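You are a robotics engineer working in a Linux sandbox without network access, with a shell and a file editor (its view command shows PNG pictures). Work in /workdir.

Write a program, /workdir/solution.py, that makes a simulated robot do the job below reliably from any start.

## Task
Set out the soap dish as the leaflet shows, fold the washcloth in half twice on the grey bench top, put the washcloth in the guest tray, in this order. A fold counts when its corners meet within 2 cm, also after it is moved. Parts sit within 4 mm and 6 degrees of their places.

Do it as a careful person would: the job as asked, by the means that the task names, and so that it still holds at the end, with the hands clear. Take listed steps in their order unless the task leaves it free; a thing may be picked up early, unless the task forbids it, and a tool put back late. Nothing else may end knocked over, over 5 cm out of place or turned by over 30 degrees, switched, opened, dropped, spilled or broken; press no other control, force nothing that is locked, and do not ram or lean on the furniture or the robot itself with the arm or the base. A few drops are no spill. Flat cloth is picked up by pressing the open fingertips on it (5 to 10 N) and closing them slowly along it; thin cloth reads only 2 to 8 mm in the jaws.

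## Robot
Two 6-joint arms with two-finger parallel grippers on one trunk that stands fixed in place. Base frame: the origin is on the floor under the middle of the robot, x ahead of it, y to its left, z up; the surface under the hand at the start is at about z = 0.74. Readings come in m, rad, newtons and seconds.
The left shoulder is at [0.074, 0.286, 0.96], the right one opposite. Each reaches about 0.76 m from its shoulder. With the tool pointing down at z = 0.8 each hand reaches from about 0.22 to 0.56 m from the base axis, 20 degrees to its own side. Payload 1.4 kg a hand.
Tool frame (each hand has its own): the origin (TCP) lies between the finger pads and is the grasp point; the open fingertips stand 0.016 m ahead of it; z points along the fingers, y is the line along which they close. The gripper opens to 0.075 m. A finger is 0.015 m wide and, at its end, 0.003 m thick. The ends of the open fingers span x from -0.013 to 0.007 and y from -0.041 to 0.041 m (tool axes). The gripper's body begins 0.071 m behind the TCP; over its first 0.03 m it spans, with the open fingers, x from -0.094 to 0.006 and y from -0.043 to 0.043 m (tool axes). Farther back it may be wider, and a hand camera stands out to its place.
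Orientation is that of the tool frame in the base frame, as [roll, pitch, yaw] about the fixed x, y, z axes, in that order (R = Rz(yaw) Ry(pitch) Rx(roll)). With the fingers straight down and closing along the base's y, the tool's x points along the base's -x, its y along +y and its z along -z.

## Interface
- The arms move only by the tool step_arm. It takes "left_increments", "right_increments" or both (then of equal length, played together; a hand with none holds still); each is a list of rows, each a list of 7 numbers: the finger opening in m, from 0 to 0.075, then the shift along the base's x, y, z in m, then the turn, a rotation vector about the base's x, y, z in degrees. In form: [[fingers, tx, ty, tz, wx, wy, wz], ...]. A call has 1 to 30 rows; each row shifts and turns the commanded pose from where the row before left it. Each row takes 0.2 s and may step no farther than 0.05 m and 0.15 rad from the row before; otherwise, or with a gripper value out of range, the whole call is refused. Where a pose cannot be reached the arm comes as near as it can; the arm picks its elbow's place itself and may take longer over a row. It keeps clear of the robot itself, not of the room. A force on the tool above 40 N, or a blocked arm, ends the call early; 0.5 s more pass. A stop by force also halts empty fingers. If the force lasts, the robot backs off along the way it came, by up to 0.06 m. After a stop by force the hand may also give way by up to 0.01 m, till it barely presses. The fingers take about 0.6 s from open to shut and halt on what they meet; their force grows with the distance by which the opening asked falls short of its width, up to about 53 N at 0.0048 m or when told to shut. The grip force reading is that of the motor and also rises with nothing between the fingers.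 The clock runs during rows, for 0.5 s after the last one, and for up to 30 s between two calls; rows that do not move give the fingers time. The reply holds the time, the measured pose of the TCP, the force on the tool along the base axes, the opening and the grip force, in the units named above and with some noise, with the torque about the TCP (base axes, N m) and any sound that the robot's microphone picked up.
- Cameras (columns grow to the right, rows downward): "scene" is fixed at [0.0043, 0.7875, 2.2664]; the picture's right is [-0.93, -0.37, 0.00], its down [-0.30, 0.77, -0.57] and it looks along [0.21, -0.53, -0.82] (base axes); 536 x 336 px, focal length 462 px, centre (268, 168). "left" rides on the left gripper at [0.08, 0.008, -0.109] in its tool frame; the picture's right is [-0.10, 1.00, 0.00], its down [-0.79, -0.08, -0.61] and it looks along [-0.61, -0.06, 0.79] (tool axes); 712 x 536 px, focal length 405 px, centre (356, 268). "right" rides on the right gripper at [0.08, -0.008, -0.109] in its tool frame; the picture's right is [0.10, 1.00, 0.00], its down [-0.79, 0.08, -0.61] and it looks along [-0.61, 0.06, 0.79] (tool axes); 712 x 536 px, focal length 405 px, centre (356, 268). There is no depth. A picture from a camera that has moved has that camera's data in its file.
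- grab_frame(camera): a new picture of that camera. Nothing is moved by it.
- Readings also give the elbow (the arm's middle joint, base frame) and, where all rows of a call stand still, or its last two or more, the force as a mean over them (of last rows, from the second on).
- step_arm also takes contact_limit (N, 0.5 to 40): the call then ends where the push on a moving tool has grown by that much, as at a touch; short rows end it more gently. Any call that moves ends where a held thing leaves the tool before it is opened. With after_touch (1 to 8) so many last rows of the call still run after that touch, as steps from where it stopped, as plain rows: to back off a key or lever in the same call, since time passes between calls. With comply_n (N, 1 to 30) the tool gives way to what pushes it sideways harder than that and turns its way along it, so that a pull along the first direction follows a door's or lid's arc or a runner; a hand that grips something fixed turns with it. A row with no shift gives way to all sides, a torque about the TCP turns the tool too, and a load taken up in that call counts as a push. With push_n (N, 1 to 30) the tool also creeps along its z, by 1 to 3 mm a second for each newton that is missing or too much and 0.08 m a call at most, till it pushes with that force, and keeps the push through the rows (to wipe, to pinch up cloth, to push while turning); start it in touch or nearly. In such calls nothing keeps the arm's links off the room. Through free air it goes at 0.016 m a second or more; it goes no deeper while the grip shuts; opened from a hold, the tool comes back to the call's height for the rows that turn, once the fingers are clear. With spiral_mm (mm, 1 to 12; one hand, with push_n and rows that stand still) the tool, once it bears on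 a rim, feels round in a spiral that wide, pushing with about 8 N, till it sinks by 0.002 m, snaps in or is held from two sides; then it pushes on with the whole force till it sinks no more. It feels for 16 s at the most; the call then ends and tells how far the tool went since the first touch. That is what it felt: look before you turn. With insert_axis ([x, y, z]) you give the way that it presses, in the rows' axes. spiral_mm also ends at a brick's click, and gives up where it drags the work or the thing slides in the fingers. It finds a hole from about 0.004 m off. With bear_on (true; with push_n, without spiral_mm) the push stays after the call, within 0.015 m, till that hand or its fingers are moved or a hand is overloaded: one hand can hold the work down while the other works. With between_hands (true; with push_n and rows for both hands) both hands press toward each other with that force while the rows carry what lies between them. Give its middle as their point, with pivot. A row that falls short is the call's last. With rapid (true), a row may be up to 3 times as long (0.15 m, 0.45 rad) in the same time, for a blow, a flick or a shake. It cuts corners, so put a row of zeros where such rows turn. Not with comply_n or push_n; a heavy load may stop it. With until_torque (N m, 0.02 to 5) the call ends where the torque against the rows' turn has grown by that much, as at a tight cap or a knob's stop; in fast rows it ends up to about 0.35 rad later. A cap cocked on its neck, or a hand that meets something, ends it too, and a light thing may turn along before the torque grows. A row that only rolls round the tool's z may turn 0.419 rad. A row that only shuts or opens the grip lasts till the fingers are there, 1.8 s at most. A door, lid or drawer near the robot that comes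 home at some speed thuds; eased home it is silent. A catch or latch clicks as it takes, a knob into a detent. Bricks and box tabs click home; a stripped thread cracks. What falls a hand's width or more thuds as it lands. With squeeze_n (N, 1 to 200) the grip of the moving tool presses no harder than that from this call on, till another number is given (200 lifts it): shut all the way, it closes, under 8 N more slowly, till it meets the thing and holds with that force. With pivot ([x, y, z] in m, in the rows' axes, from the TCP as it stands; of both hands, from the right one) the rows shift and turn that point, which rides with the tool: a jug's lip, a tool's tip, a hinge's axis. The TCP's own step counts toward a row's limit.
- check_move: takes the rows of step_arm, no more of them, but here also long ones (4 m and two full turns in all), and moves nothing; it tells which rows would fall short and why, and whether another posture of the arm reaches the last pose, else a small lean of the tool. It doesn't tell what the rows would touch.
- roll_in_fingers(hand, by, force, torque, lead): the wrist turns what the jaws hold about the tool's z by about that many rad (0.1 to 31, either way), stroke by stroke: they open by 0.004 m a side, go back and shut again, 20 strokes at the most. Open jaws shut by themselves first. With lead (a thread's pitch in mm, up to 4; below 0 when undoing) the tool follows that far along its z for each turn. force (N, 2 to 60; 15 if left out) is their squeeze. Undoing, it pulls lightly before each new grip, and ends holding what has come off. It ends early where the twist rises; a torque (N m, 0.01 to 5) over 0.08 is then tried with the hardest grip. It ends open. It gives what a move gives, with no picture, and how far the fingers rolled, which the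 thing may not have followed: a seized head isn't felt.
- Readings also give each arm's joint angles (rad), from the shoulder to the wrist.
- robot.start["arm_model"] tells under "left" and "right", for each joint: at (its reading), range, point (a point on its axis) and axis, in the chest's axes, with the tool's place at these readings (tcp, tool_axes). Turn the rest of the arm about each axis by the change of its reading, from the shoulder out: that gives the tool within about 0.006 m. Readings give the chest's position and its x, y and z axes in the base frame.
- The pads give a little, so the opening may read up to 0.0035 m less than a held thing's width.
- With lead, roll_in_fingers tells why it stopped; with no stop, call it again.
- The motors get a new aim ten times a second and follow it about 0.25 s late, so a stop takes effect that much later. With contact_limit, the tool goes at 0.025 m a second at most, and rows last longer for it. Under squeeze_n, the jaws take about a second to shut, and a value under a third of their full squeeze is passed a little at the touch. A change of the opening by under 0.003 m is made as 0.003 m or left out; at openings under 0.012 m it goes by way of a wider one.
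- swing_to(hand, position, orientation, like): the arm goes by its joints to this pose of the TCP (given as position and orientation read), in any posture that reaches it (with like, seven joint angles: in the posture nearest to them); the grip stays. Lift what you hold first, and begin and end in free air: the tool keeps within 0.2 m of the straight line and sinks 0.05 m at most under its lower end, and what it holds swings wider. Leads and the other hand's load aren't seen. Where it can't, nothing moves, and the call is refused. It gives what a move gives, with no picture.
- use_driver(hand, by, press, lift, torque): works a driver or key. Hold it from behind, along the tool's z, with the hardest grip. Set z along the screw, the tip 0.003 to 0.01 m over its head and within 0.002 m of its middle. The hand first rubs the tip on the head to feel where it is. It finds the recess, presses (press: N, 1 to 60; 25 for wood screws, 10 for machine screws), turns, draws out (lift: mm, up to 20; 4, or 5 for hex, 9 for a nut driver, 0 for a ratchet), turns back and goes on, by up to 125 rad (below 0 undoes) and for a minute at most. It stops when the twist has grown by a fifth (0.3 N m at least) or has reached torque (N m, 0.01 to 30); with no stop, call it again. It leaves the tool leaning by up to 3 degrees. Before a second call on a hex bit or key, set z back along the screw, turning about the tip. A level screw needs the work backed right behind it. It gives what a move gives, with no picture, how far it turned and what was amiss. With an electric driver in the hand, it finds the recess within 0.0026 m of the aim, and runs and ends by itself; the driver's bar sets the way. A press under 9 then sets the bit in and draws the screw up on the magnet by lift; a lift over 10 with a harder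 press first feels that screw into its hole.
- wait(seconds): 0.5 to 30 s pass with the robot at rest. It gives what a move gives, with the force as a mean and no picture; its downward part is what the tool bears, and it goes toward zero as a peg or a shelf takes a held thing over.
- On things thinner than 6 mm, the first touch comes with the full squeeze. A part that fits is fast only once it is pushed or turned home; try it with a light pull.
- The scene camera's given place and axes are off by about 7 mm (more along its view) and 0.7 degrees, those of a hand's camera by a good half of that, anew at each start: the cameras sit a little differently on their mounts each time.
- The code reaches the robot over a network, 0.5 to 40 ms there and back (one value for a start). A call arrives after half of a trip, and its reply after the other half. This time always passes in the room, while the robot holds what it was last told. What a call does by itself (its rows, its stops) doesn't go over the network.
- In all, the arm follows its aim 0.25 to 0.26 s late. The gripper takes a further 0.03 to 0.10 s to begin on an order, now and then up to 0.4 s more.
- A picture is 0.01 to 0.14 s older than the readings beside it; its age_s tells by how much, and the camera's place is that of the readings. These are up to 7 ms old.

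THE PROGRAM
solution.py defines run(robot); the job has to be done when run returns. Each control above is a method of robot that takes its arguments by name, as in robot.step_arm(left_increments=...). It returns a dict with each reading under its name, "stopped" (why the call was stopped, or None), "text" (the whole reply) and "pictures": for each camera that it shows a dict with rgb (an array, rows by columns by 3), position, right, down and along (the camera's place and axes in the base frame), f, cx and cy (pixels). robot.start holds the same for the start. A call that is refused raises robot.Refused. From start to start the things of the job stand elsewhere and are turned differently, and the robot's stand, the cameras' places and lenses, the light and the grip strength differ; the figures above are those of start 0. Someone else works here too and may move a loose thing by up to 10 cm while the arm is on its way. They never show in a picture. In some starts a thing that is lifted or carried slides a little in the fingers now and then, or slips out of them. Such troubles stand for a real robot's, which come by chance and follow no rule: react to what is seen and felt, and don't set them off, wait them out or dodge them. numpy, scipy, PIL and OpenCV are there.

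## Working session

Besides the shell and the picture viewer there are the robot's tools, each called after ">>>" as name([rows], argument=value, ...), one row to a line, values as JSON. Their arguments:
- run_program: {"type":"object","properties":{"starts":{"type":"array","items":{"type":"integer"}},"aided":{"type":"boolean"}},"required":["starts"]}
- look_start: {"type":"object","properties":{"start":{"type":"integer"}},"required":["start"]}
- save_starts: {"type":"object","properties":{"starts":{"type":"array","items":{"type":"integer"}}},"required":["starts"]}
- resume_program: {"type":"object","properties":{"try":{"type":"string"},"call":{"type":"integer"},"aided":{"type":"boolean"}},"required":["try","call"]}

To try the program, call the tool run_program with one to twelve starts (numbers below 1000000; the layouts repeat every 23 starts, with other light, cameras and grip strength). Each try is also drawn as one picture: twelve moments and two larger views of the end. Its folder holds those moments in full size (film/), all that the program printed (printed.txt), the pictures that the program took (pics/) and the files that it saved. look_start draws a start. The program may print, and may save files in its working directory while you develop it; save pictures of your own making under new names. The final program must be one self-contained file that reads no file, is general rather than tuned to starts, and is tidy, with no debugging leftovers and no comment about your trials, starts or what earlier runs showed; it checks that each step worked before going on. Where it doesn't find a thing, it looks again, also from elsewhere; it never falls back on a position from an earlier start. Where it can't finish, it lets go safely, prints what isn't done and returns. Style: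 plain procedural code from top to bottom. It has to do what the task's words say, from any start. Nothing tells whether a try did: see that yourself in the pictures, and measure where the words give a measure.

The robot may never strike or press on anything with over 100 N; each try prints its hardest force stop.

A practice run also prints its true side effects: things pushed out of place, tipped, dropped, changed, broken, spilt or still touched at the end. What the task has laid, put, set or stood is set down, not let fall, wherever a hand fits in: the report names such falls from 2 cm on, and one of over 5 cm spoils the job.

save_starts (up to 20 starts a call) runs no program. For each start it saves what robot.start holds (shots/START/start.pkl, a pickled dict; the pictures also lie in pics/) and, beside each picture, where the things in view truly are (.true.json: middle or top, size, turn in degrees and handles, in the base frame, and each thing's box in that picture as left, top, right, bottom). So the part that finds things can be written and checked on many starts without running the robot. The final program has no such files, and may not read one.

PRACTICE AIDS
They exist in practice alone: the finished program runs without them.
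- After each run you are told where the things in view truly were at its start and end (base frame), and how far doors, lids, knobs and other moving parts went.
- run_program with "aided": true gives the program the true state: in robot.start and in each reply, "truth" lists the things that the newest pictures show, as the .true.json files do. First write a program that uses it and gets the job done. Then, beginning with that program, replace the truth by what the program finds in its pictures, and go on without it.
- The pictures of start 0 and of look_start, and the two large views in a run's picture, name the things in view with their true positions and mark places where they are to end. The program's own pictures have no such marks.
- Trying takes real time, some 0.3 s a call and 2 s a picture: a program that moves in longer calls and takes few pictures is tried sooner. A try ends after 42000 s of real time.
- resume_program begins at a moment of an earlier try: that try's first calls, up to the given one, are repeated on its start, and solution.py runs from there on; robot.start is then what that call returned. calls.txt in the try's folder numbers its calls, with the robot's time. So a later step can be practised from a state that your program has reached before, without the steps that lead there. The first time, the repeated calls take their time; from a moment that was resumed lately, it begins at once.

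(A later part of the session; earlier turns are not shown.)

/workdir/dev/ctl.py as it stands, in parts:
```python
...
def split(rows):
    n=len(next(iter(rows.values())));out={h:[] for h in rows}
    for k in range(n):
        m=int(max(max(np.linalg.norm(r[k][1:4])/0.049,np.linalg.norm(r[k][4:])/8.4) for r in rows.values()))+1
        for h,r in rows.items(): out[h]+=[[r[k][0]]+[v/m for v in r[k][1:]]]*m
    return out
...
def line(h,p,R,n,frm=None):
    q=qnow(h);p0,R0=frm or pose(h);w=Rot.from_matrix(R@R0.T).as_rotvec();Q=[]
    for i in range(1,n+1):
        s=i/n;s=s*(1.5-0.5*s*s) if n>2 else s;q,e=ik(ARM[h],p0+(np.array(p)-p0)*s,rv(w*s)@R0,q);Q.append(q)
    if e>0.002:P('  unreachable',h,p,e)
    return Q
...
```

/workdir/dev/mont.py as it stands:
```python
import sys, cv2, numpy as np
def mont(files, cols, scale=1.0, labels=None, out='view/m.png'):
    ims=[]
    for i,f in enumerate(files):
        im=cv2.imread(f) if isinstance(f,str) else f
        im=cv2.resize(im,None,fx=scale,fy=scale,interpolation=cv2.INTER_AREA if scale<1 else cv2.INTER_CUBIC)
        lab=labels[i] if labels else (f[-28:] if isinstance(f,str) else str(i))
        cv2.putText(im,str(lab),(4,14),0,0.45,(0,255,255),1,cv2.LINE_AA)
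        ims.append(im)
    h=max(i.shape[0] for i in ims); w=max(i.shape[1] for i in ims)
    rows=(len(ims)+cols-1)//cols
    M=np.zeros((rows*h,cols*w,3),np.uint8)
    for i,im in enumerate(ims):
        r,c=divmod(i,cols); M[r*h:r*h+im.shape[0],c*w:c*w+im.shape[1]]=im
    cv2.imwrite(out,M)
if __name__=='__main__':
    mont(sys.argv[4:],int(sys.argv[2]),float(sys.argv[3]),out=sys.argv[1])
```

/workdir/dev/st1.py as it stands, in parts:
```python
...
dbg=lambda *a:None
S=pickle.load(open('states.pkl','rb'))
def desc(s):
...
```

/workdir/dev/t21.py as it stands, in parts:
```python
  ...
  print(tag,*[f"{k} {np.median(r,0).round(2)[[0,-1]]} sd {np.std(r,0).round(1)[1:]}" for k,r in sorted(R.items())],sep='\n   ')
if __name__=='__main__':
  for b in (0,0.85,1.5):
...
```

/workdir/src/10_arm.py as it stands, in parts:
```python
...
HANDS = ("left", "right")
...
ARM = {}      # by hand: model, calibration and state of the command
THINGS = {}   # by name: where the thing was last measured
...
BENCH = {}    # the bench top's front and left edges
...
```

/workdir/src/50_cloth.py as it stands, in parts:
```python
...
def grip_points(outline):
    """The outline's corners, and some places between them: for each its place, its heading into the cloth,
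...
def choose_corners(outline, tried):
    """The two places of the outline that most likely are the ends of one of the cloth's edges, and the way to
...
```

```bash
cd /workdir/dev; cat > st2.py <<'E'
from lib import *
dbg=lambda *a:None
S=pickle.load(open('states.pkl','rb'))
def load(s):
    for h in HANDS: ARM[h]=dict(s['arm'][h])
    BENCH.update(s['bench'])
    if s['things']: THINGS.update(s['things'])
def pix(s,p):
    g0=s['g0']; u=(np.array(p[:2])-g0)/0.001
    return u
def draw(s,k,choose=True):
    load(s)
    im=s['im'][...,::-1].copy()
    im=np.clip(im.astype(float)*1.4,0,255).astype(np.uint8)
    g1=s['g1']
    def P(p):
        u=(np.array(p[:2])-s['g0'])/0.001
        return (int(u[1]),int(u[0])) if abs(g1[0])>1e-5 else (int(u[0]),int(u[1]))
    for p in s['outline']['points'][::3]: cv2.circle(im,P(p),0,(255,255,255),-1)
    for i,c in enumerate(s['true']):
        cv2.circle(im,P(c),5,(0,0,255),1); cv2.putText(im,str(i),(P(c)[0]+5,P(c)[1]-4),0,0.5,(0,0,255),1)
    for p in grip_points(s['outline']):
        if p['cost']<12: cv2.putText(im,f"{p['cost']:.1f}",(P(p['place'])[0]-10,P(p['place'])[1]+16),0,0.42,(255,0,255),1)
    if choose:
        ch=choose_corners(s['outline'],[])
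        if ch: cv2.line(im,P(ch[0]['left']['place']),P(ch[0]['right']['place']),(0,255,255),1); cv2.circle(im,P(ch[0]['left']['place']),3,(0,255,255),-1)
    return im
if __name__=='__main__':
    ks=[int(k) for k in sys.argv[3].split(',')]
    print(S[ks[0]]['g0'],S[ks[0]]['g1'])
    mont([draw(S[k],k) for k in ks],int(sys.argv[1]),float(sys.argv[2]),labels=[f"{k} {S[k]['run'][9:]}" for k in ks],out='../view/m.png')
E
python3 st2.py 4 1.0 136,137,138,139,150,158,159,160,161,164,169,170,171,172,173,179
```

```text
[ 0.155 -0.143] [0.001 0.   ]
corners [([0.4, 0.177], -118, 0.4), ([0.24, 0.062], -2, 0.4)]
pairs [(-8.7, [0.4, 0.177], [0.24, 0.062], -1), (0.1, [0.4, 0.177], [0.322, -0.026], -1), (0.4, [0.4, 0.177], [0.435, -0.063], 1)]
corners [([0.342, -0.027], 62, 2.1), ([0.454, 0.034], 163, 1.5), ([0.345, 0.301], -108, 0.0)]
pairs [(-11.7, [0.345, 0.301], [0.454, 0.034], 1), (-2.6, [0.345, 0.301], [0.29, 0.027], -1), (-2.2, [0.345, 0.301], [0.263, 0.041], -1)]
corners [([0.438, -0.138], 52, 3.3), ([0.553, -0.136], 137, 2.5), ([0.573, 0.168], -127, 3.5), ([0.341, 0.053], -14, 1.3)]
pairs [(-9.4, [0.341, 0.053], [0.553, -0.136], -1), (-8.1, [0.341, 0.053], [0.438, -0.138], -1), (-6.5, [0.573, 0.168], [0.341, 0.053], -1)]
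corners [([0.263, -0.124], 17, 0.6), ([0.422, -0.168], 118, 3.2), ([0.52, 0.068], 202, 0.0), ([0.268, 0.167], -63, 1.1)]
pairs [(-13.9, [0.268, 0.167], [0.263, -0.124], -1), (-8.9, [0.52, 0.068], [0.422, -0.168], 1), (-1.7, [0.357, 0.12], [0.263, -0.124], -1)]
corners [([0.535, -0.016], 157, 0.1), ([0.438, 0.241], -112, 0.2)]
pairs [(-12.2, [0.438, 0.241], [0.535, -0.016], 1), (-2.3, [0.438, 0.241], [0.294, -0.014], -1), (-1.5, [0.438, 0.241], [0.436, -0.05], 1)]
corners [([0.318, 0.042], 46, 2.0), ([0.455, 0.038], 132, 0.1), ([0.468, 0.313], 223, 0.6), ([0.333, 0.318], -50, 6.1)]
pairs [(-12.5, [0.468, 0.313], [0.455, 0.038], 1), (-7.2, [0.333, 0.318], [0.318, 0.042], -1), (-2.2, [0.32, 0.289], [0.455, 0.038], -1)]
corners [([0.369, 0.178], 5, 0.7), ([0.571, 0.009], 97, 2.0), ([0.582, 0.015], 160, 0.1), ([0.584, 0.35], 193, 9.2), ([0.563, 0.375], -96, 0.7)]
pairs [(-11.8, [0.563, 0.375], [0.369, 0.178], -1), (-9.7, [0.369, 0.178], [0.571, 0.009], -1), (-3.1, [0.584, 0.35], [0.369, 0.178], -1)]
corners [([0.286, 0.047], 40, 1.0), ([0.562, 0.053], 139, 1.0), ([0.564, 0.195], 217, 1.2), ([0.298, 0.318], -55, 0.3)]
pairs [(-13.7, [0.298, 0.318], [0.286, 0.047], -1), (-3.1, [0.298, 0.318], [0.402, 0.044], -1), (-3.0, [0.298, 0.318], [0.372, 0.044], -1)]
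corners [([0.296, 0.042], 46, 0.9), ([0.55, 0.033], 137, 0.5), ([0.556, 0.175], 213, 0.5), ([0.296, 0.315], -48, 0.0)]
pairs [(-14.2, [0.296, 0.315], [0.296, 0.042], -1), (-9.6, [0.556, 0.175], [0.296, 0.042], 1), (-3.3, [0.296, 0.315], [0.39, 0.042], -1)]
corners [([0.486, 0.049], 124, 0.4), ([0.517, 0.191], 207, 1.0), ([0.278, 0.369], -59, 0.2)]
pairs [(-2.8, [0.278, 0.369], [0.299, 0.082], -1), (-2.5, [0.278, 0.369], [0.271, 0.092], -1), (-0.2, [0.373, 0.297], [0.486, 0.049], 1)]
corners [([0.256, -0.036], 11, 1.3), ([0.469, -0.134], 135, 6.5), ([0.397, 0.104], -122, 0.9), ([0.345, 0.091], -37, 1.4)]
pairs [(-8.3, [0.397, 0.104], [0.256, -0.036], -1), (-4.6, [0.397, 0.104], [0.469, -0.134], 1), (-4.0, [0.345, 0.091], [0.469, -0.134], 1)]
corners [([0.389, -0.087], 52, 7.0), ([0.528, -0.086], 138, 1.7), ([0.528, 0.028], 212, 2.0), ([0.266, 0.175], -57, 0.5)]
pairs [(-7.7, [0.266, 0.175], [0.389, -0.087], -1), (-1.8, [0.266, 0.175], [0.38, -0.064], -1), (-0.8, [0.266, 0.175], [0.366, -0.037], -1)]
corners [([0.276, -0.129], 25, 5.0), ([0.389, -0.186], 113, 4.4), ([0.503, 0.061], 198, 0.8), ([0.246, 0.166], -50, 0.2)]
pairs [(-10.7, [0.246, 0.166], [0.276, -0.129], -1), (-7.4, [0.503, 0.061], [0.389, -0.186], 1), (-6.3, [0.503, 0.061], [0.276, -0.129], 1)]
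corners [([0.404, -0.117], 60, 6.4), ([0.545, -0.135], 112, 7.6), ([0.559, 0.167], -116, 0.4), ([0.324, 0.044], -19, 1.4)]
pairs [(-9.8, [0.559, 0.167], [0.324, 0.044], -1), (-4.0, [0.324, 0.044], [0.545, -0.135], -1), (-3.6, [0.324, 0.044], [0.404, -0.117], -1)]
corners [([0.536, 0.081], 89, 3.4), ([0.571, 0.15], 201, 0.9), ([0.55, 0.185], 216, 4.2), ([0.51, 0.22], -112, 1.7), ([0.28, 0.182], -43, 1.0)]
pairs []
corners [([0.277, -0.143], 58, 3.2), ([0.413, -0.138], 113, 0.7), ([0.501, 0.029], 193, 0.9), ([0.257, 0.157], -75, 0.6)]
pairs [(-8.0, [0.501, 0.029], [0.413, -0.138], 1), (-7.3, [0.501, 0.029], [0.277, -0.143], 1), (-6.9, [0.257, 0.157], [0.501, 0.029], 1)]
```

View /workdir/view/m.png

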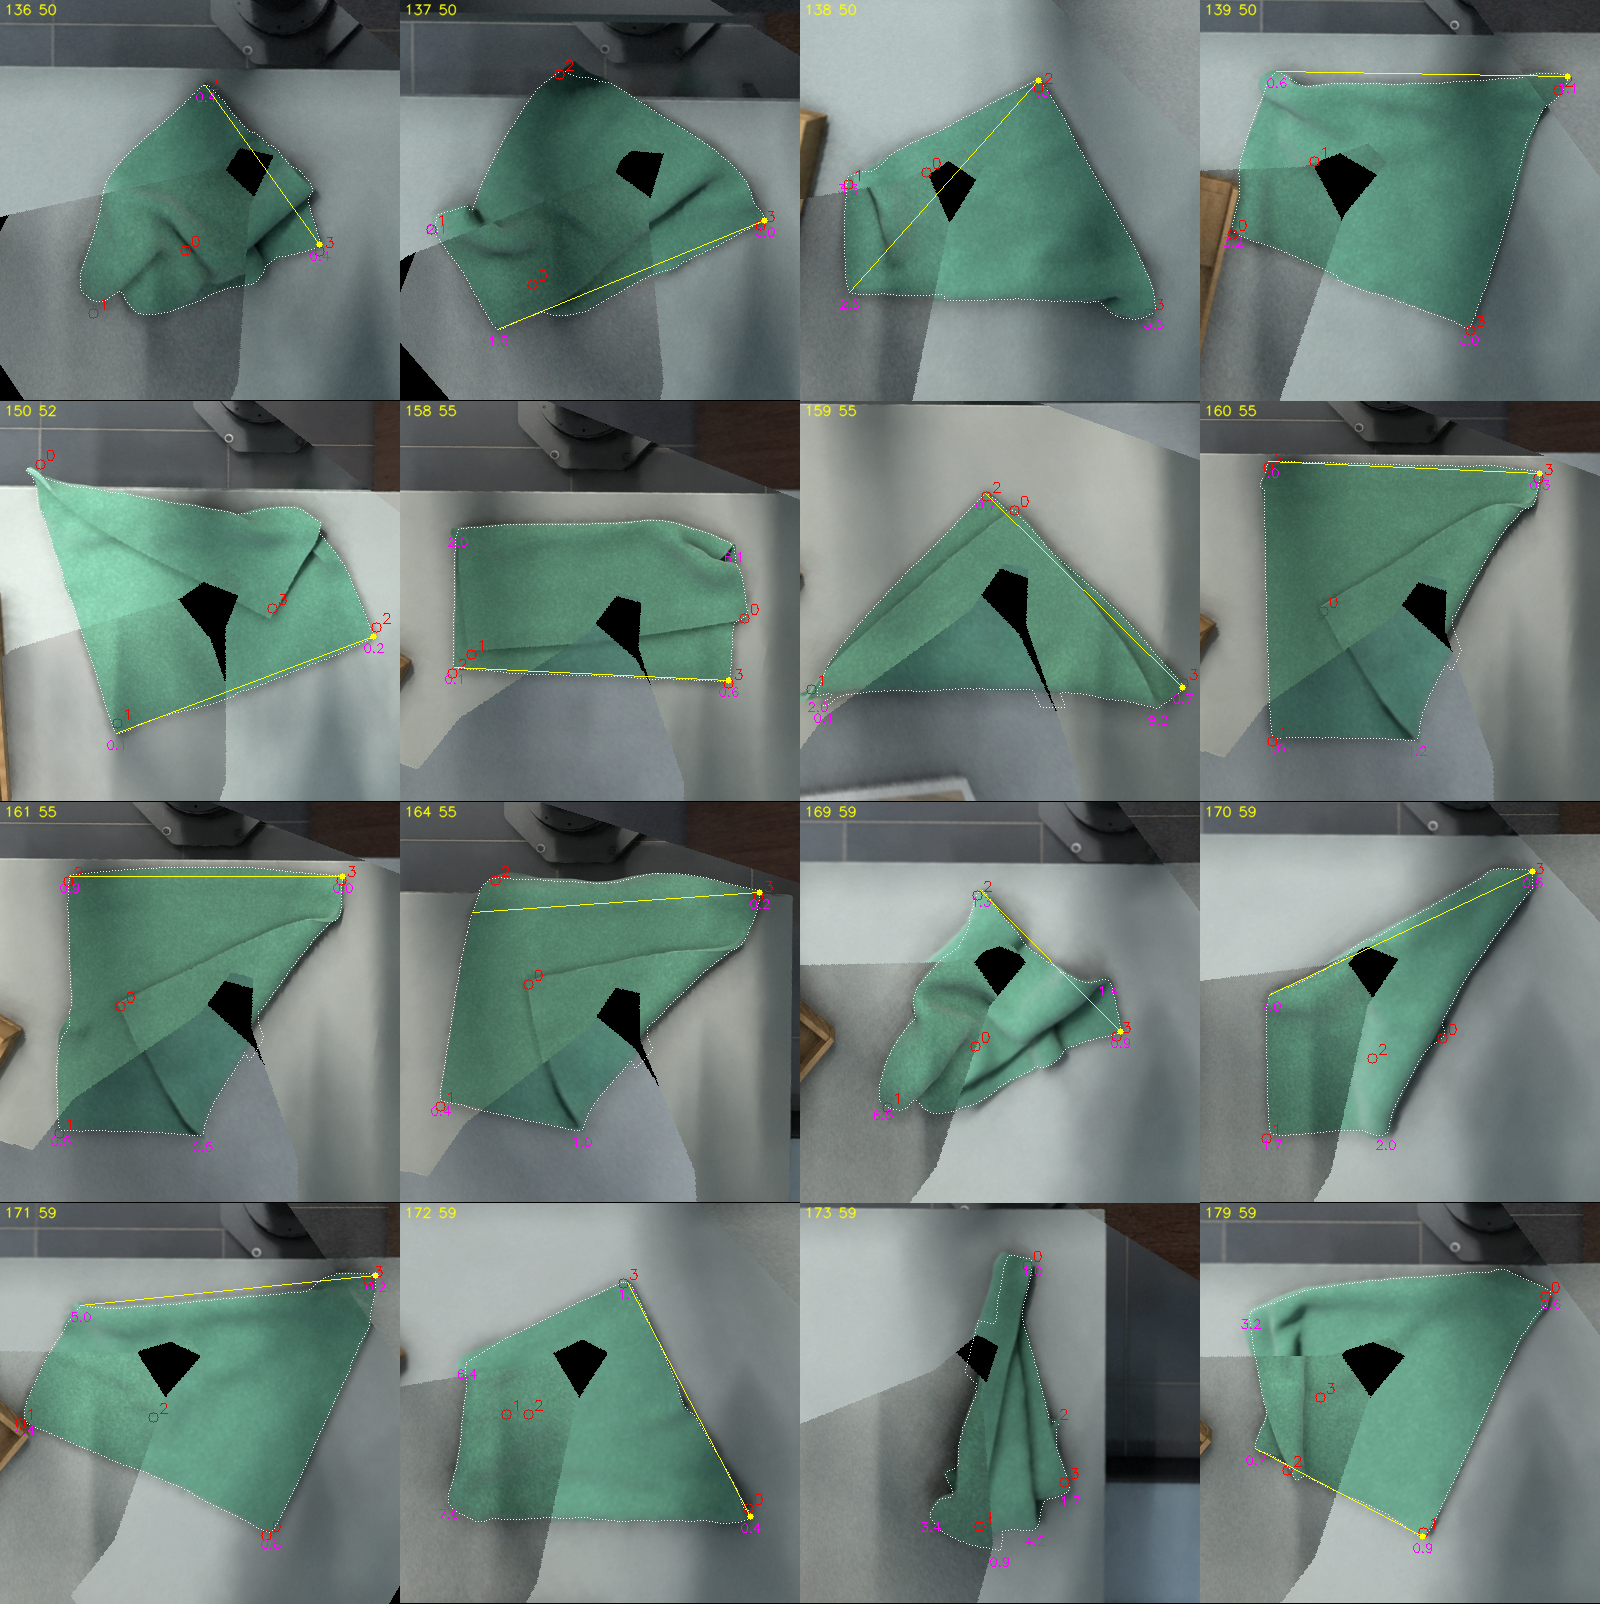

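```bash
cd /workdir/dev; python3 st2.py 5 0.8 2,4,8,20,21,29,30,31,33,34,38,39,49,50,52,64,68,69,72,75,90,99,100,101,104 >/dev/null; cat sp.py; python3 sp.py 032 50 59 55 | cut -c1-200 | head -150
```

```text
import sys, re, ast, glob
import numpy as np
run = sys.argv[1]
for d in sorted(glob.glob(f'/workdir/runs/{run}_start*'), key=lambda s: int(s.split('start')[-1])):
    if len(sys.argv) > 2 and d.split('start')[-1] not in sys.argv[2:]: continue
    print('=====', d.split('/')[-1])
    line = ''
    for l in open(d + '/dbg.txt'):
        l = l.replace('np.float64', '')
        n = l.split(']')[0][1:]
        if ' pairs ' in l:
            m = re.search(r'pairs \[\((\S+), (\[.*?\]), (\[.*?\]), (-?1)\)', l)
            line = f'[{n}] ' + (f"way {m.group(4):>2} " if m else 'none ')
        elif 'left the tool' in l: line += 'x'
        elif '] closed' in l: line += ' ' + ''.join(f'{a}{float(b):.1f}' for a, b in re.findall(r'(\w): along.*? w (\S+)', l))
        elif '] corner ' in l and ('False' in l[-10:] or 'None' in l[-10:]): line += ' NOCORNER'
        elif '] stretch' in l: st = l.split()[2]
        elif 'CLOTH hanging' in l:
            c = np.array(ast.literal_eval(re.search(r'\[\[.*?\]\]', l).group(0)))
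            top = sorted(np.argsort(-c[:, 2])[:2]); line += f" st {locals().get('st')} hang {top[0]}{top[1]} z{c[:, 2].tolist()}"
        elif 'CLOTH look' in l:
            m = re.search(r'd03 (\d+) d12 (\d+) d01 (\d+) d23 (\d+).*open (\S+) top (\S+)', l)
            line += f" -> {m.group(3)} {m.group(2)} {m.group(4)} {m.group(1)} open {float(m.group(5)):.2f} top {float(m.group(6))*1000:.0f}"
        elif '] BOX' in l:
            m = re.search(r'BOX (\S+).*size (\[.*?\]) stray (\d+) gaps (\[.*?\]).*\]\] (\S+)', l)
            if m: print(line, f"| B{m.group(1)} {m.group(2)} s{m.group(3)} g{max(map(float, m.group(4)[1:-1].split())):.0f} a{m.group(5)[:4]}".replace('.]', ']').replace('. ', ' '))
            else: print(line, l[:60].strip())
            line = '   '
===== 032_start50
xxx -> 112 246 196 134 open 0.44 top 51 | B0 [162 206] s26 g19 a0.46
[401] way -1  l2.9 r0.0x r3.8x r6.1x -> 115 203 253 236 open 0.63 top 32 | B0 [202 250] s33 g35 a0.66
[462] way  1  l3.8 r4.2 st 0.1540 hang 13 z[181, 199, 112, 264] -> 79 213 252 264 open 0.59 top 29 | B0 [168 261] s34 g23 a0.63
[518] way -1  l5.3 r3.8 st 0.1360 hang 12 z[122, 203, 274, 57] -> 110 254 256 257 open 0.73 top 29 | B0 [206 265] s28 g23 a0.75
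[572] way  1  l6.9 r5.0 st 0.1240 hang 03 z[297, 38, 39, 273] -> 273 278 273 269 open 0.99 top 11 | B0 [274 278] s8 g5 a1.02
    l3.6r5.3 st 0.1240 hang 01 z[3, 6, 3, 3] -> 11 277 10 276 open 0.51 top 25 | B1 [138 282] s9 g4 a0.52
    -> 10 28 12 15 open 0.27 top 38 | B2 [144 141] s7 g9 a0.27
===== 032_start55
 -> 110 239 207 144 open 0.43 top 54 | B0 [211 168] s36 g42 a0.45
[317] way -1  l8.2 r5.4 st 0.1097 hang 23 z[15, 33, 279, 268] -> 276 271 270 273 open 1.00 top 13 | B0 [276 276] s3 g4 a1.02
    l4.1r7.1 st 0.1097 hang 01 z[6, 9, 5, 3] -> 276 8 278 14 open 0.51 top 26 | B1 [139 282] s5 g8 a0.52
    -> 275 8 276 17 open 0.53 top 23 | B2 [138 273] s21 g4 a0.50
[472] way -1  l5.4 r6.1 st 0.1180 hang 01 z[208, 184, 127, 121] -> 275 27 276 67 open 0.56 top 30 | B0 [151 281] s11 g15 a0.57
[524] way  1  l4.4 r2.0 st 0.1660 hang 13 z[107, 299, 79, 274] -> 271 261 272 242 open 0.51 top 28 | B0 [226 192] s17 g25 a0.55
[589] way -1  l3.4 r4.8 st 0.1120 hang 23 z[169, 35, 258, 268] -> 140 274 270 253 open 0.71 top 29 | B0 [285 185] s49 g16 a0.76
[638] way -1  l4.8 r0.0 r4.4x r4.4x -> 141 252 273 254 open 0.69 top 25 | B0 [283 205] s32 g22 a0.74
[704] way  1  NOCORNER -> 141 252 273 254 open 0.69 top 25 | B0 [283 203] s33 g22 a0.74
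[720] way  1  NOCORNER -> 141 252 273 254 open 0.69 top 25 | B0 [283 204] s34 g22 a0.74
[736] way -1  l5.4 r4.4x r4.4x r0.0x -> 151 239 269 247 open 0.68 top 28 | B0 [289 225] s29 g46 a0.72
===== 032_start59
 -> 107 230 198 141 open 0.37 top 56 | B0 [195 148] s14 g13 a0.37
[421] way -1 xx l4.7 r0.0 r4.3x st 0.1120 hang 03 z[186, 30, 127, 350] -> 202 133 240 183 open 0.47 top 31 | B0 [250 170] s35 g30 a0.47
[477] way -1  l4.7x r4.3 st 0.1540 hang 23 z[95, 182, 217, 290] -> 270 133 255 275 open 0.72 top 24 | B0 [179 301] s37 g29 a0.74
[533] way  1  l4.3 r6.5 st 0.1480 hang 02 z[280, 184, 206, 81] -> 260 22 162 257 open 0.62 top 26 | B0 [204 227] s29 g24 a0.64
[587] way -1  l5.4 r5.0x st 0.1300 hang 03 z[269, 26, 14, 56] -> 266 130 61 220 open 0.30 top 39 | B0 [229  98] s47 g64 a0.27
[639] none  l5.4 st 0.1300 hang 03 z[346, 126, 21, 151] -> 214 73 39 183 open 0.31 top 51 | B0 [190 141] s28 g24 a0.31
[667] way -1  l4.0 NOCORNER -> 220 73 39 183 open 0.32 top 49 | B0 [202 142] s27 g32 a0.32
[700] way -1  l4.7 NOCORNER -> 221 73 39 180 open 0.32 top 49 | B0 [203 140] s27 g33 a0.32
[731] way -1  l0.0 l0.0 l0.0 -> 221 73 39 180 open 0.32 top 49 | B0 [203 141] s27 g34 a0.32
[789] way -1  l4.3 NOCORNER -> 219 74 37 181 open 0.34 top 49 | B0 [208 134] s26 g24 a0.34
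[822] way -1  l5.0 r6.8 st 0.1300 hang 03 z[291, 79, 127, 194] -> 266 150 85 247 open 0.67 top 31 | B0 [227 225] s31 g20 a0.69
```

View /workdir/view/m.png

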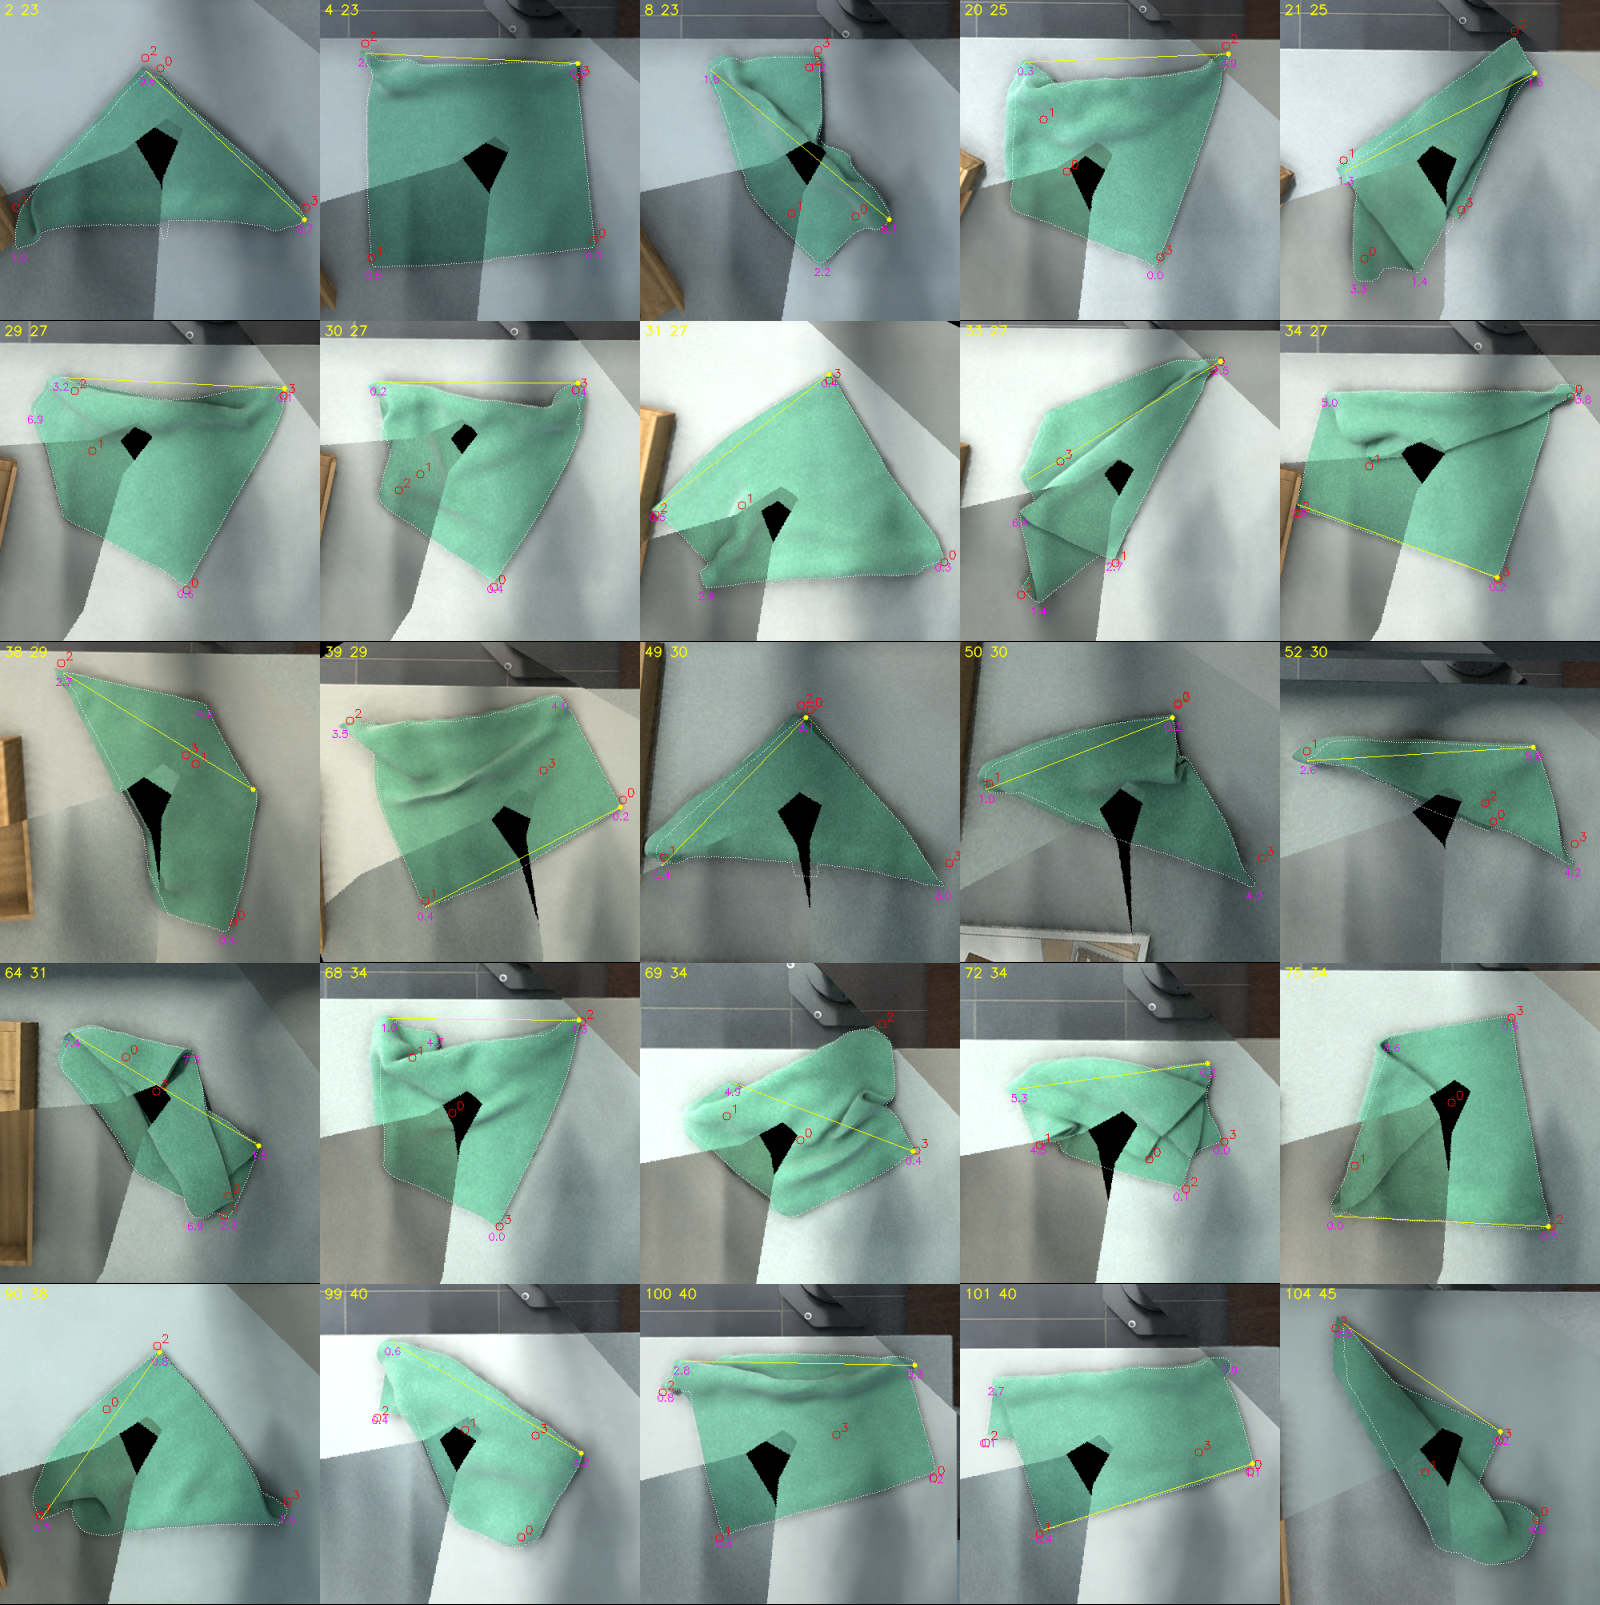

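```bash
cd /workdir; awk -F'[][]' '$2>=638 && $2<=800' runs/032_start55/dbg.txt | cut -c1-330 | head -70
```

```text
[638] CLOTH look 0 [[436, 102, 10], [566, 51, 4], [292, 47, 3], [303, 317, 6]] d03 253 d12 274 d01 140 d23 270 d02 154 d13 374 open 0.7100 top 0.0290 w [0.0, 0.0] t 1143.0000
[638] BOX 0 (0.4298 0.1375 0.7400 | -9.6) size [285. 185.] stray 49 gaps [12. 16.  8.  2.] corners [[276, 41], [577, 49], [554, 141], [312, 318]] 0.7642 
[638] corners [([0.287, 0.047], 42, 1.2), ([0.561, 0.053], 138, 1.1), ([0.563, 0.195], 218, 0.9), ([0.299, 0.318], -56, 0.2)]
[638] pairs [(-3.2, [0.299, 0.318], [0.4, 0.045], -1), (-3.1, [0.299, 0.318], [0.37, 0.044], -1), (-0.8, [0.299, 0.318], [0.287, 0.109], -1)]
[643] corner left 0.9476 {'place': array([0.2988, 0.3138, 0.74  ]), 'inwards': np.float64(-1.0857086021845297), 'cost': np.float64(0.8130210888932161)} ('(0.3132 0.2952 0.7400 | 72.8)', np.float64(-90.0))
[647] over l: along 1.7 across -0.5 z 10.7 tilt 0.40 yaw -0.2 w 29.9 | 
[649] pressed l: along 1.1 across 0.0 z 6.0 tilt 0.29 yaw -0.3 w 29.9 | 
[650] closed l: along 12.3 across -0.3 z 6.0 tilt 2.55 yaw -0.7 w 4.8 | 
[653] CLOTH aside [[436, 102, 10], [566, 51, 4], [292, 47, 3], [315, 293, 24]] d03 227 d12 274 d01 140 d23 248 d02 154 d13 349 open 0.6900 top 0.0350 w [0.0048, 0.0] t 1174.7000
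[653] aside 
[657] corner right 12.5323 {'place': array([0.4092, 0.0437, 0.74  ]), 'inwards': np.float64(1.5864875824530984), 'cost': 12} ('(0.4129 0.0669 0.7400 | -44.1)', np.float64(90.0))
[659] over r: along 0.6 across 0.0 z 9.8 tilt -0.05 yaw 0.0 w 29.9 | 
[662] pressed r: along -7.4 across 1.2 z 5.0 tilt -1.50 yaw -0.0 w 29.9 | 
[663] closed r: along -10.2 across 1.3 z 4.8 tilt -2.00 yaw 0.0 w 0.0 | 
[667] corner right 17.6553 {'place': array([0.4369, 0.0369, 0.74  ]), 'inwards': np.float64(1.4500922283746343), 'cost': 12} ('(0.4418 0.0577 0.7400 | -26.9)', np.float64(90.0))
[670] over r: along -0.7 across -1.2 z 9.7 tilt -0.14 yaw 0.1 w 29.9 | 
[673] pressed r: along -0.9 across 3.1 z 3.0 tilt -0.36 yaw 0.2 w 29.9 | 
[674] closed r: along -1.5 across 2.7 z 3.1 tilt -0.37 yaw 0.1 w 4.4 | 
[675] STOP stopped in row 5 (right hand): the held thing left the tool; the commanded pose is now the measured one ["right joints allow a turn about the tool's z of: [0.524, 0.0]"]
[679] corner right 12.5349 {'place': array([0.4288, 0.0404, 0.74  ]), 'inwards': np.float64(1.3604455096969583), 'cost': 12} ('(0.4377 0.0621 0.7400 | -57.1)', np.float64(90.0))
[684] over r: along 0.1 across 0.6 z 8.3 tilt 0.09 yaw 0.0 w 29.9 | 
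[687] pressed r: along 0.5 across 3.0 z 4.5 tilt 0.11 yaw -0.1 w 29.9 | 
[688] closed r: along -0.7 across 3.0 z 4.6 tilt -0.05 yaw -0.2 w 4.4 | 
[689] STOP stopped in row 5 (right hand): the held thing left the tool; the commanded pose is now the measured one ["right joints allow a turn about the tool's z of: [0.524, -0.524]"]
[704] CLOTH look 0 [[427, 93, 10], [554, 32, 4], [302, 41, 3], [301, 314, 7]] d03 254 d12 252 d01 141 d23 273 d02 136 d13 379 open 0.6900 top 0.0250 w [0.0, 0.0] t 1269.9000
[704] BOX 0 (0.4225 0.1399 0.7400 | -9.5) size [283. 205.] stray 32 gaps [ 8. 19. 14. 22.] corners [[286, 46], [568, 28], [539, 147], [296, 338]] 0.7459 
[704] corners [([0.297, 0.042], 48, 0.9), ([0.55, 0.034], 138, 0.7), ([0.556, 0.174], 213, 0.3), ([0.297, 0.315], -49, 0.0)]
[704] pairs [(-9.8, [0.556, 0.174], [0.297, 0.042], 1), (-1.6, [0.297, 0.315], [0.291, 0.086], -1), (-0.7, [0.363, 0.284], [0.297, 0.042], -1)]
[709] corner left 28.4109 {'place': array([0.5076, 0.1721, 0.74  ]), 'inwards': np.float64(4.147194232472223), 'cost': 12} False
[720] CLOTH look 0 [[427, 93, 10], [554, 32, 4], [302, 41, 3], [301, 314, 7]] d03 254 d12 252 d01 141 d23 273 d02 136 d13 379 open 0.6900 top 0.0250 w [0.0, 0.0] t 1305.3000
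[720] BOX 0 (0.4226 0.1396 0.7400 | -9.6) size [283. 203.] stray 33 gaps [ 9. 18. 13. 22.] corners [[286, 47], [568, 29], [540, 146], [296, 336]] 0.7419 
[720] corners [([0.295, 0.042], 47, 0.3), ([0.55, 0.034], 137, 0.3), ([0.556, 0.176], 213, 0.4), ([0.296, 0.314], -48, 0.0)]
[720] pairs [(-3.6, [0.556, 0.176], [0.295, 0.042], 1), (-1.1, [0.296, 0.314], [0.29, 0.1], -1), (-1.0, [0.375, 0.273], [0.295, 0.042], -1)]
[725] corner left 18.8711 {'place': array([0.5287, 0.1598, 0.74  ]), 'inwards': np.float64(4.002019819711773), 'cost': 12} False
[736] CLOTH look 0 [[427, 93, 10], [554, 32, 4], [302, 41, 3], [301, 314, 7]] d03 254 d12 252 d01 141 d23 273 d02 136 d13 379 open 0.6900 top 0.0250 w [0.0, 0.0] t 1340.8000
[736] BOX 0 (0.4226 0.1395 0.7400 | -9.5) size [283. 204.] stray 34 gaps [ 8. 20. 14. 22.] corners [[286, 47], [569, 28], [540, 146], [296, 337]] 0.7438 
[736] corners [([0.295, 0.043], 47, 0.5), ([0.549, 0.034], 137, 1.0), ([0.556, 0.175], 213, 0.3), ([0.297, 0.314], -49, 0.0)]
[736] pairs [(-1.0, [0.297, 0.314], [0.289, 0.105], -1), (-0.8, [0.375, 0.273], [0.295, 0.043], -1), (-0.3, [0.399, 0.255], [0.295, 0.043], -1)]
[740] corner left 0.2749 {'place': array([0.2969, 0.3083, 0.74  ]), 'inwards': np.float64(-0.9110835350330703), 'cost': np.float64(0.014233437809289512)} ('(0.3143 0.2925 0.7400 | 82.8)', np.float64(-90.0))
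[743] over l: along 0.8 across -0.4 z 9.9 tilt 0.08 yaw -0.3 w 29.9 | 
[745] pressed l: along 0.1 across 0.1 z 6.4 tilt 0.13 yaw 0.1 w 29.9 | 
[746] closed l: along 12.0 across 0.4 z 6.4 tilt 2.64 yaw -0.0 w 5.4 | 
[749] CLOTH aside [[394, 139, 10], [532, 63, 4], [263, 94, -12], [298, 358, 13]] d03 239 d12 271 d01 158 d23 267 d02 140 d13 377 open 0.7100 top 0.0340 w [0.0051, 0.0] t 1371.5000
[749] aside 
[752] corner right 14.9747 {'place': array([0.2829, 0.0849, 0.74  ]), 'inwards': np.float64(1.4391788907238559), 'cost': 12} ('(0.2899 0.1073 0.7400 | -52.5)', np.float64(90.0))
[753] over r: along -0.4 across -1.0 z 10.0 tilt 0.05 yaw -0.3 w 29.9 | 
[756] pressed r: along 0.9 across -0.6 z 4.7 tilt 0.25 yaw 0.1 w 29.9 | 
[757] closed r: along -0.5 across 0.1 z 4.9 tilt -0.15 yaw 0.1 w 4.4 | 
[758] STOP stopped in row 5 (right hand): the held thing left the tool; the commanded pose is now the measured one ["right joints allow a turn about the tool's z of: [3.316, -0.698]"]
[762] corner right 12.5905 {'place': array([0.2919, 0.0833, 0.74  ]), 'inwards': np.float64(1.3045953956086556), 'cost': 12} ('(0.3020 0.1046 0.7400 | -60.3)', np.float64(90.0))
[764] over r: along 1.0 across 0.4 z 10.1 tilt 0.06 yaw 0.2 w 29.9 | 
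[767] pressed r: along 1.8 across 0.9 z 5.0 tilt 0.28 yaw -0.1 w 29.9 | 
[768] closed r: along 1.2 across 0.8 z 4.8 tilt 0.15 yaw -0.4 w 4.4 | 
[769] STOP stopped in row 5 (right hand): the held thing left the tool; the commanded pose is now the measured one ["right joints allow a turn about the tool's z of: [3.142, -0.873]"]
[773] corner right 12.1649 {'place': array([0.296 , 0.0806, 0.74  ]), 'inwards': np.float64(1.240477300061543), 'cost': 12} ('(0.3073 0.1011 0.7400 | -63.9)', np.float64(90.0))
[776] over r: along 0.1 across 0.7 z 9.4 tilt -0.10 yaw -0.1 w 29.9 | 
[779] pressed r: along -3.0 across 2.7 z 5.8 tilt -0.51 yaw -0.5 w 29.9 | 
[780] closed r: along -3.1 across 2.7 z 5.7 tilt -0.30 yaw -0.7 w 0.0 | 
[781] STOP stopped in row 4 (right hand): the held thing left the tool; the commanded pose is now the measured one ["right joints allow a turn about the tool's z of: [3.142, -1.047]"]
[796] CLOTH look 0 [[371, 137, 10], [493, 49, 4], [267, 104, -52], [282, 367, 2]] d03 247 d12 239 d01 151 d23 269 d02 125 d13 382 open 0.6800 top 0.0280 w [0.0, 0.0] t 1460.6000
[796] BOX 0 (0.3836 0.1786 0.7400 | -16.5) size [289. 225.] stray 29 gaps [ 3. 35. 17. 46.] corners [[267, 110], [508, 22], [496, 170], [264, 413]] 0.7227 
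[796] corners [([0.486, 0.049], 124, 0.4), ([0.517, 0.191], 207, 1.0), ([0.278, 0.369], -59, 0.2)]
[796] pairs [(-2.8, [0.278, 0.369], [0.299, 0.082], -1), (-2.5, [0.278, 0.369], [0.272, 0.091], -1), (-0.2, [0.373, 0.297], [0.486, 0.049], 1)]
[800] corner left 0.1688 {'place': array([0.2818, 0.3676, 0.74  ]), 'inwards': np.float64(-1.060218713635663), 'cost': np.float64(0.06127871455768982)} ('(0.2895 0.3454 0.7400 | 164.3)', np.float64(-40.0))
```

```bash
cd /workdir; awk -F'[][]' '$2>=400 && $2<=455' runs/032_start50/dbg.txt | cut -c1-300 | head -40; grep -c "left the tool" runs/03[12]_start*/dbg.txt
```

```text
[401] CLOTH look 0 [[406, 42, 3], [469, -50, 3], [249, 60, 7], [407, 176, 4]] d03 134 d12 246 d01 112 d23 196 d02 158 d13 234 open 0.4400 top 0.0510 w [0.0, 0.0] t 608.4000
[401] BOX 0 (0.3733 0.0481 0.7400 | 43.0) size [162. 206.] stray 26 gaps [15. 14. 19. 16.] corners [[404, -70], [483, 14], [381, 192], [225, 55]] 0.4600 
[401] corners [([0.399, 0.177], -118, 0.7), ([0.24, 0.062], -1, 0.2)]
[401] pairs [(-8.7, [0.399, 0.177], [0.24, 0.062], -1), (0.4, [0.399, 0.177], [0.322, -0.026], -1), (0.7, [0.399, 0.177], [0.434, -0.063], 1)]
[405] corner left 0.6099 {'place': array([0.4002, 0.1756, 0.74  ]), 'inwards': np.float64(-2.0381807167195993), 'cost': np.float64(0.5998022851005494)} ('(0.3861 0.1568 0.7400 | 108.2)', np.float64(-40.0))
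[409] over l: along 0.5 across 0.4 z 9.9 tilt 0.07 yaw -0.2 w 30.0 | 
[411] pressed l: along -0.1 across 0.5 z 6.8 tilt 0.08 yaw -0.1 w 29.8 | 
[412] closed l: along -1.7 across 1.7 z 6.7 tilt -0.17 yaw 0.1 w 2.9 | 
[415] CLOTH aside [[409, 68, 3], [463, 16, 38], [220, 78, 9], [331, 284, 5]] d03 230 d12 252 d01 83 d23 234 d02 189 d13 301 open 0.5200 top 0.0500 w [0.0027, 0.0] t 639.1000
[415] aside 
[418] corner right 12.8542 {'place': array([0.2337, 0.0714, 0.74  ]), 'inwards': np.float64(1.0526279443688378), 'cost': 12} ('(0.2487 0.0894 0.7400 | -74.7)', np.float64(90.0))
[421] over r: along -0.9 across 0.8 z 10.4 tilt -0.13 yaw 0.1 w 30.0 | 
[424] pressed r: along 0.6 across 1.5 z 6.0 tilt -0.13 yaw 0.2 w 30.0 | 
[425] closed r: along 0.1 across 1.4 z 5.7 tilt -0.42 yaw 0.2 w 0.0 | 
[426] STOP stopped in row 4 (right hand): the held thing left the tool; the commanded pose is now the measured one ["right joints allow a turn about the tool's z of: [2.793, -0.524]"]
[430] corner right 12.4984 {'place': array([0.2267, 0.0761, 0.74  ]), 'inwards': np.float64(1.0323040273641917), 'cost': 12} ('(0.2421 0.0939 0.7400 | -75.9)', np.float64(90.0))
[432] over r: along 0.1 across -0.9 z 10.1 tilt -0.13 yaw -0.2 w 30.0 | 
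[434] pressed r: along 1.5 across -0.6 z 6.4 tilt 0.22 yaw 0.0 w 30.0 | 
[435] closed r: along 0.6 across 0.8 z 6.0 tilt -0.23 yaw 0.3 w 3.8 | 
[436] STOP stopped in row 4 (right hand): the held thing left the tool; the commanded pose is now the measured one ["right joints allow a turn about the tool's z of: [2.793, -0.524]"]
[440] corner right 12.3349 {'place': array([0.2201, 0.0782, 0.74  ]), 'inwards': np.float64(0.9938055249239329), 'cost': 12} ('(0.2361 0.0954 0.7400 | -78.1)', np.float64(90.0))
[442] over r: along 0.1 across 0.3 z 9.9 tilt -0.04 yaw 0.1 w 30.0 | 
[445] pressed r: along 1.3 across 0.3 z 5.6 tilt -0.27 yaw 0.1 w 29.8 | 
[446] closed r: along 3.4 across 0.3 z 5.8 tilt 0.11 yaw -0.1 w 6.1 | 
[447] STOP stopped in row 4 (right hand): the held thing left the tool; the commanded pose is now the measured one ["right joints allow a turn about the tool's z of: [2.618, -0.349]"]
runs/031_start23/dbg.txt:3
runs/031_start24/dbg.txt:2
runs/031_start25/dbg.txt:16
runs/031_start27/dbg.txt:10
runs/031_start29/dbg.txt:9
runs/031_start30/dbg.txt:4
runs/031_start31/dbg.txt:6
runs/031_start34/dbg.txt:10
runs/031_start35/dbg.txt:5
runs/031_start38/dbg.txt:6
runs/031_start40/dbg.txt:13
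runs/031_start45/dbg.txt:7
runs/032_start46/dbg.txt:3
runs/032_start47/dbg.txt:2
runs/032_start48/dbg.txt:2
runs/032_start50/dbg.txt:6
runs/032_start52/dbg.txt:0
runs/032_start55/dbg.txt:6
runs/032_start58/dbg.txt:2
runs/032_start59/dbg.txt:5
runs/032_start61/dbg.txt:3
runs/032_start63/dbg.txt:0
runs/032_start65/dbg.txt:2
runs/032_start68/dbg.txt:0
```

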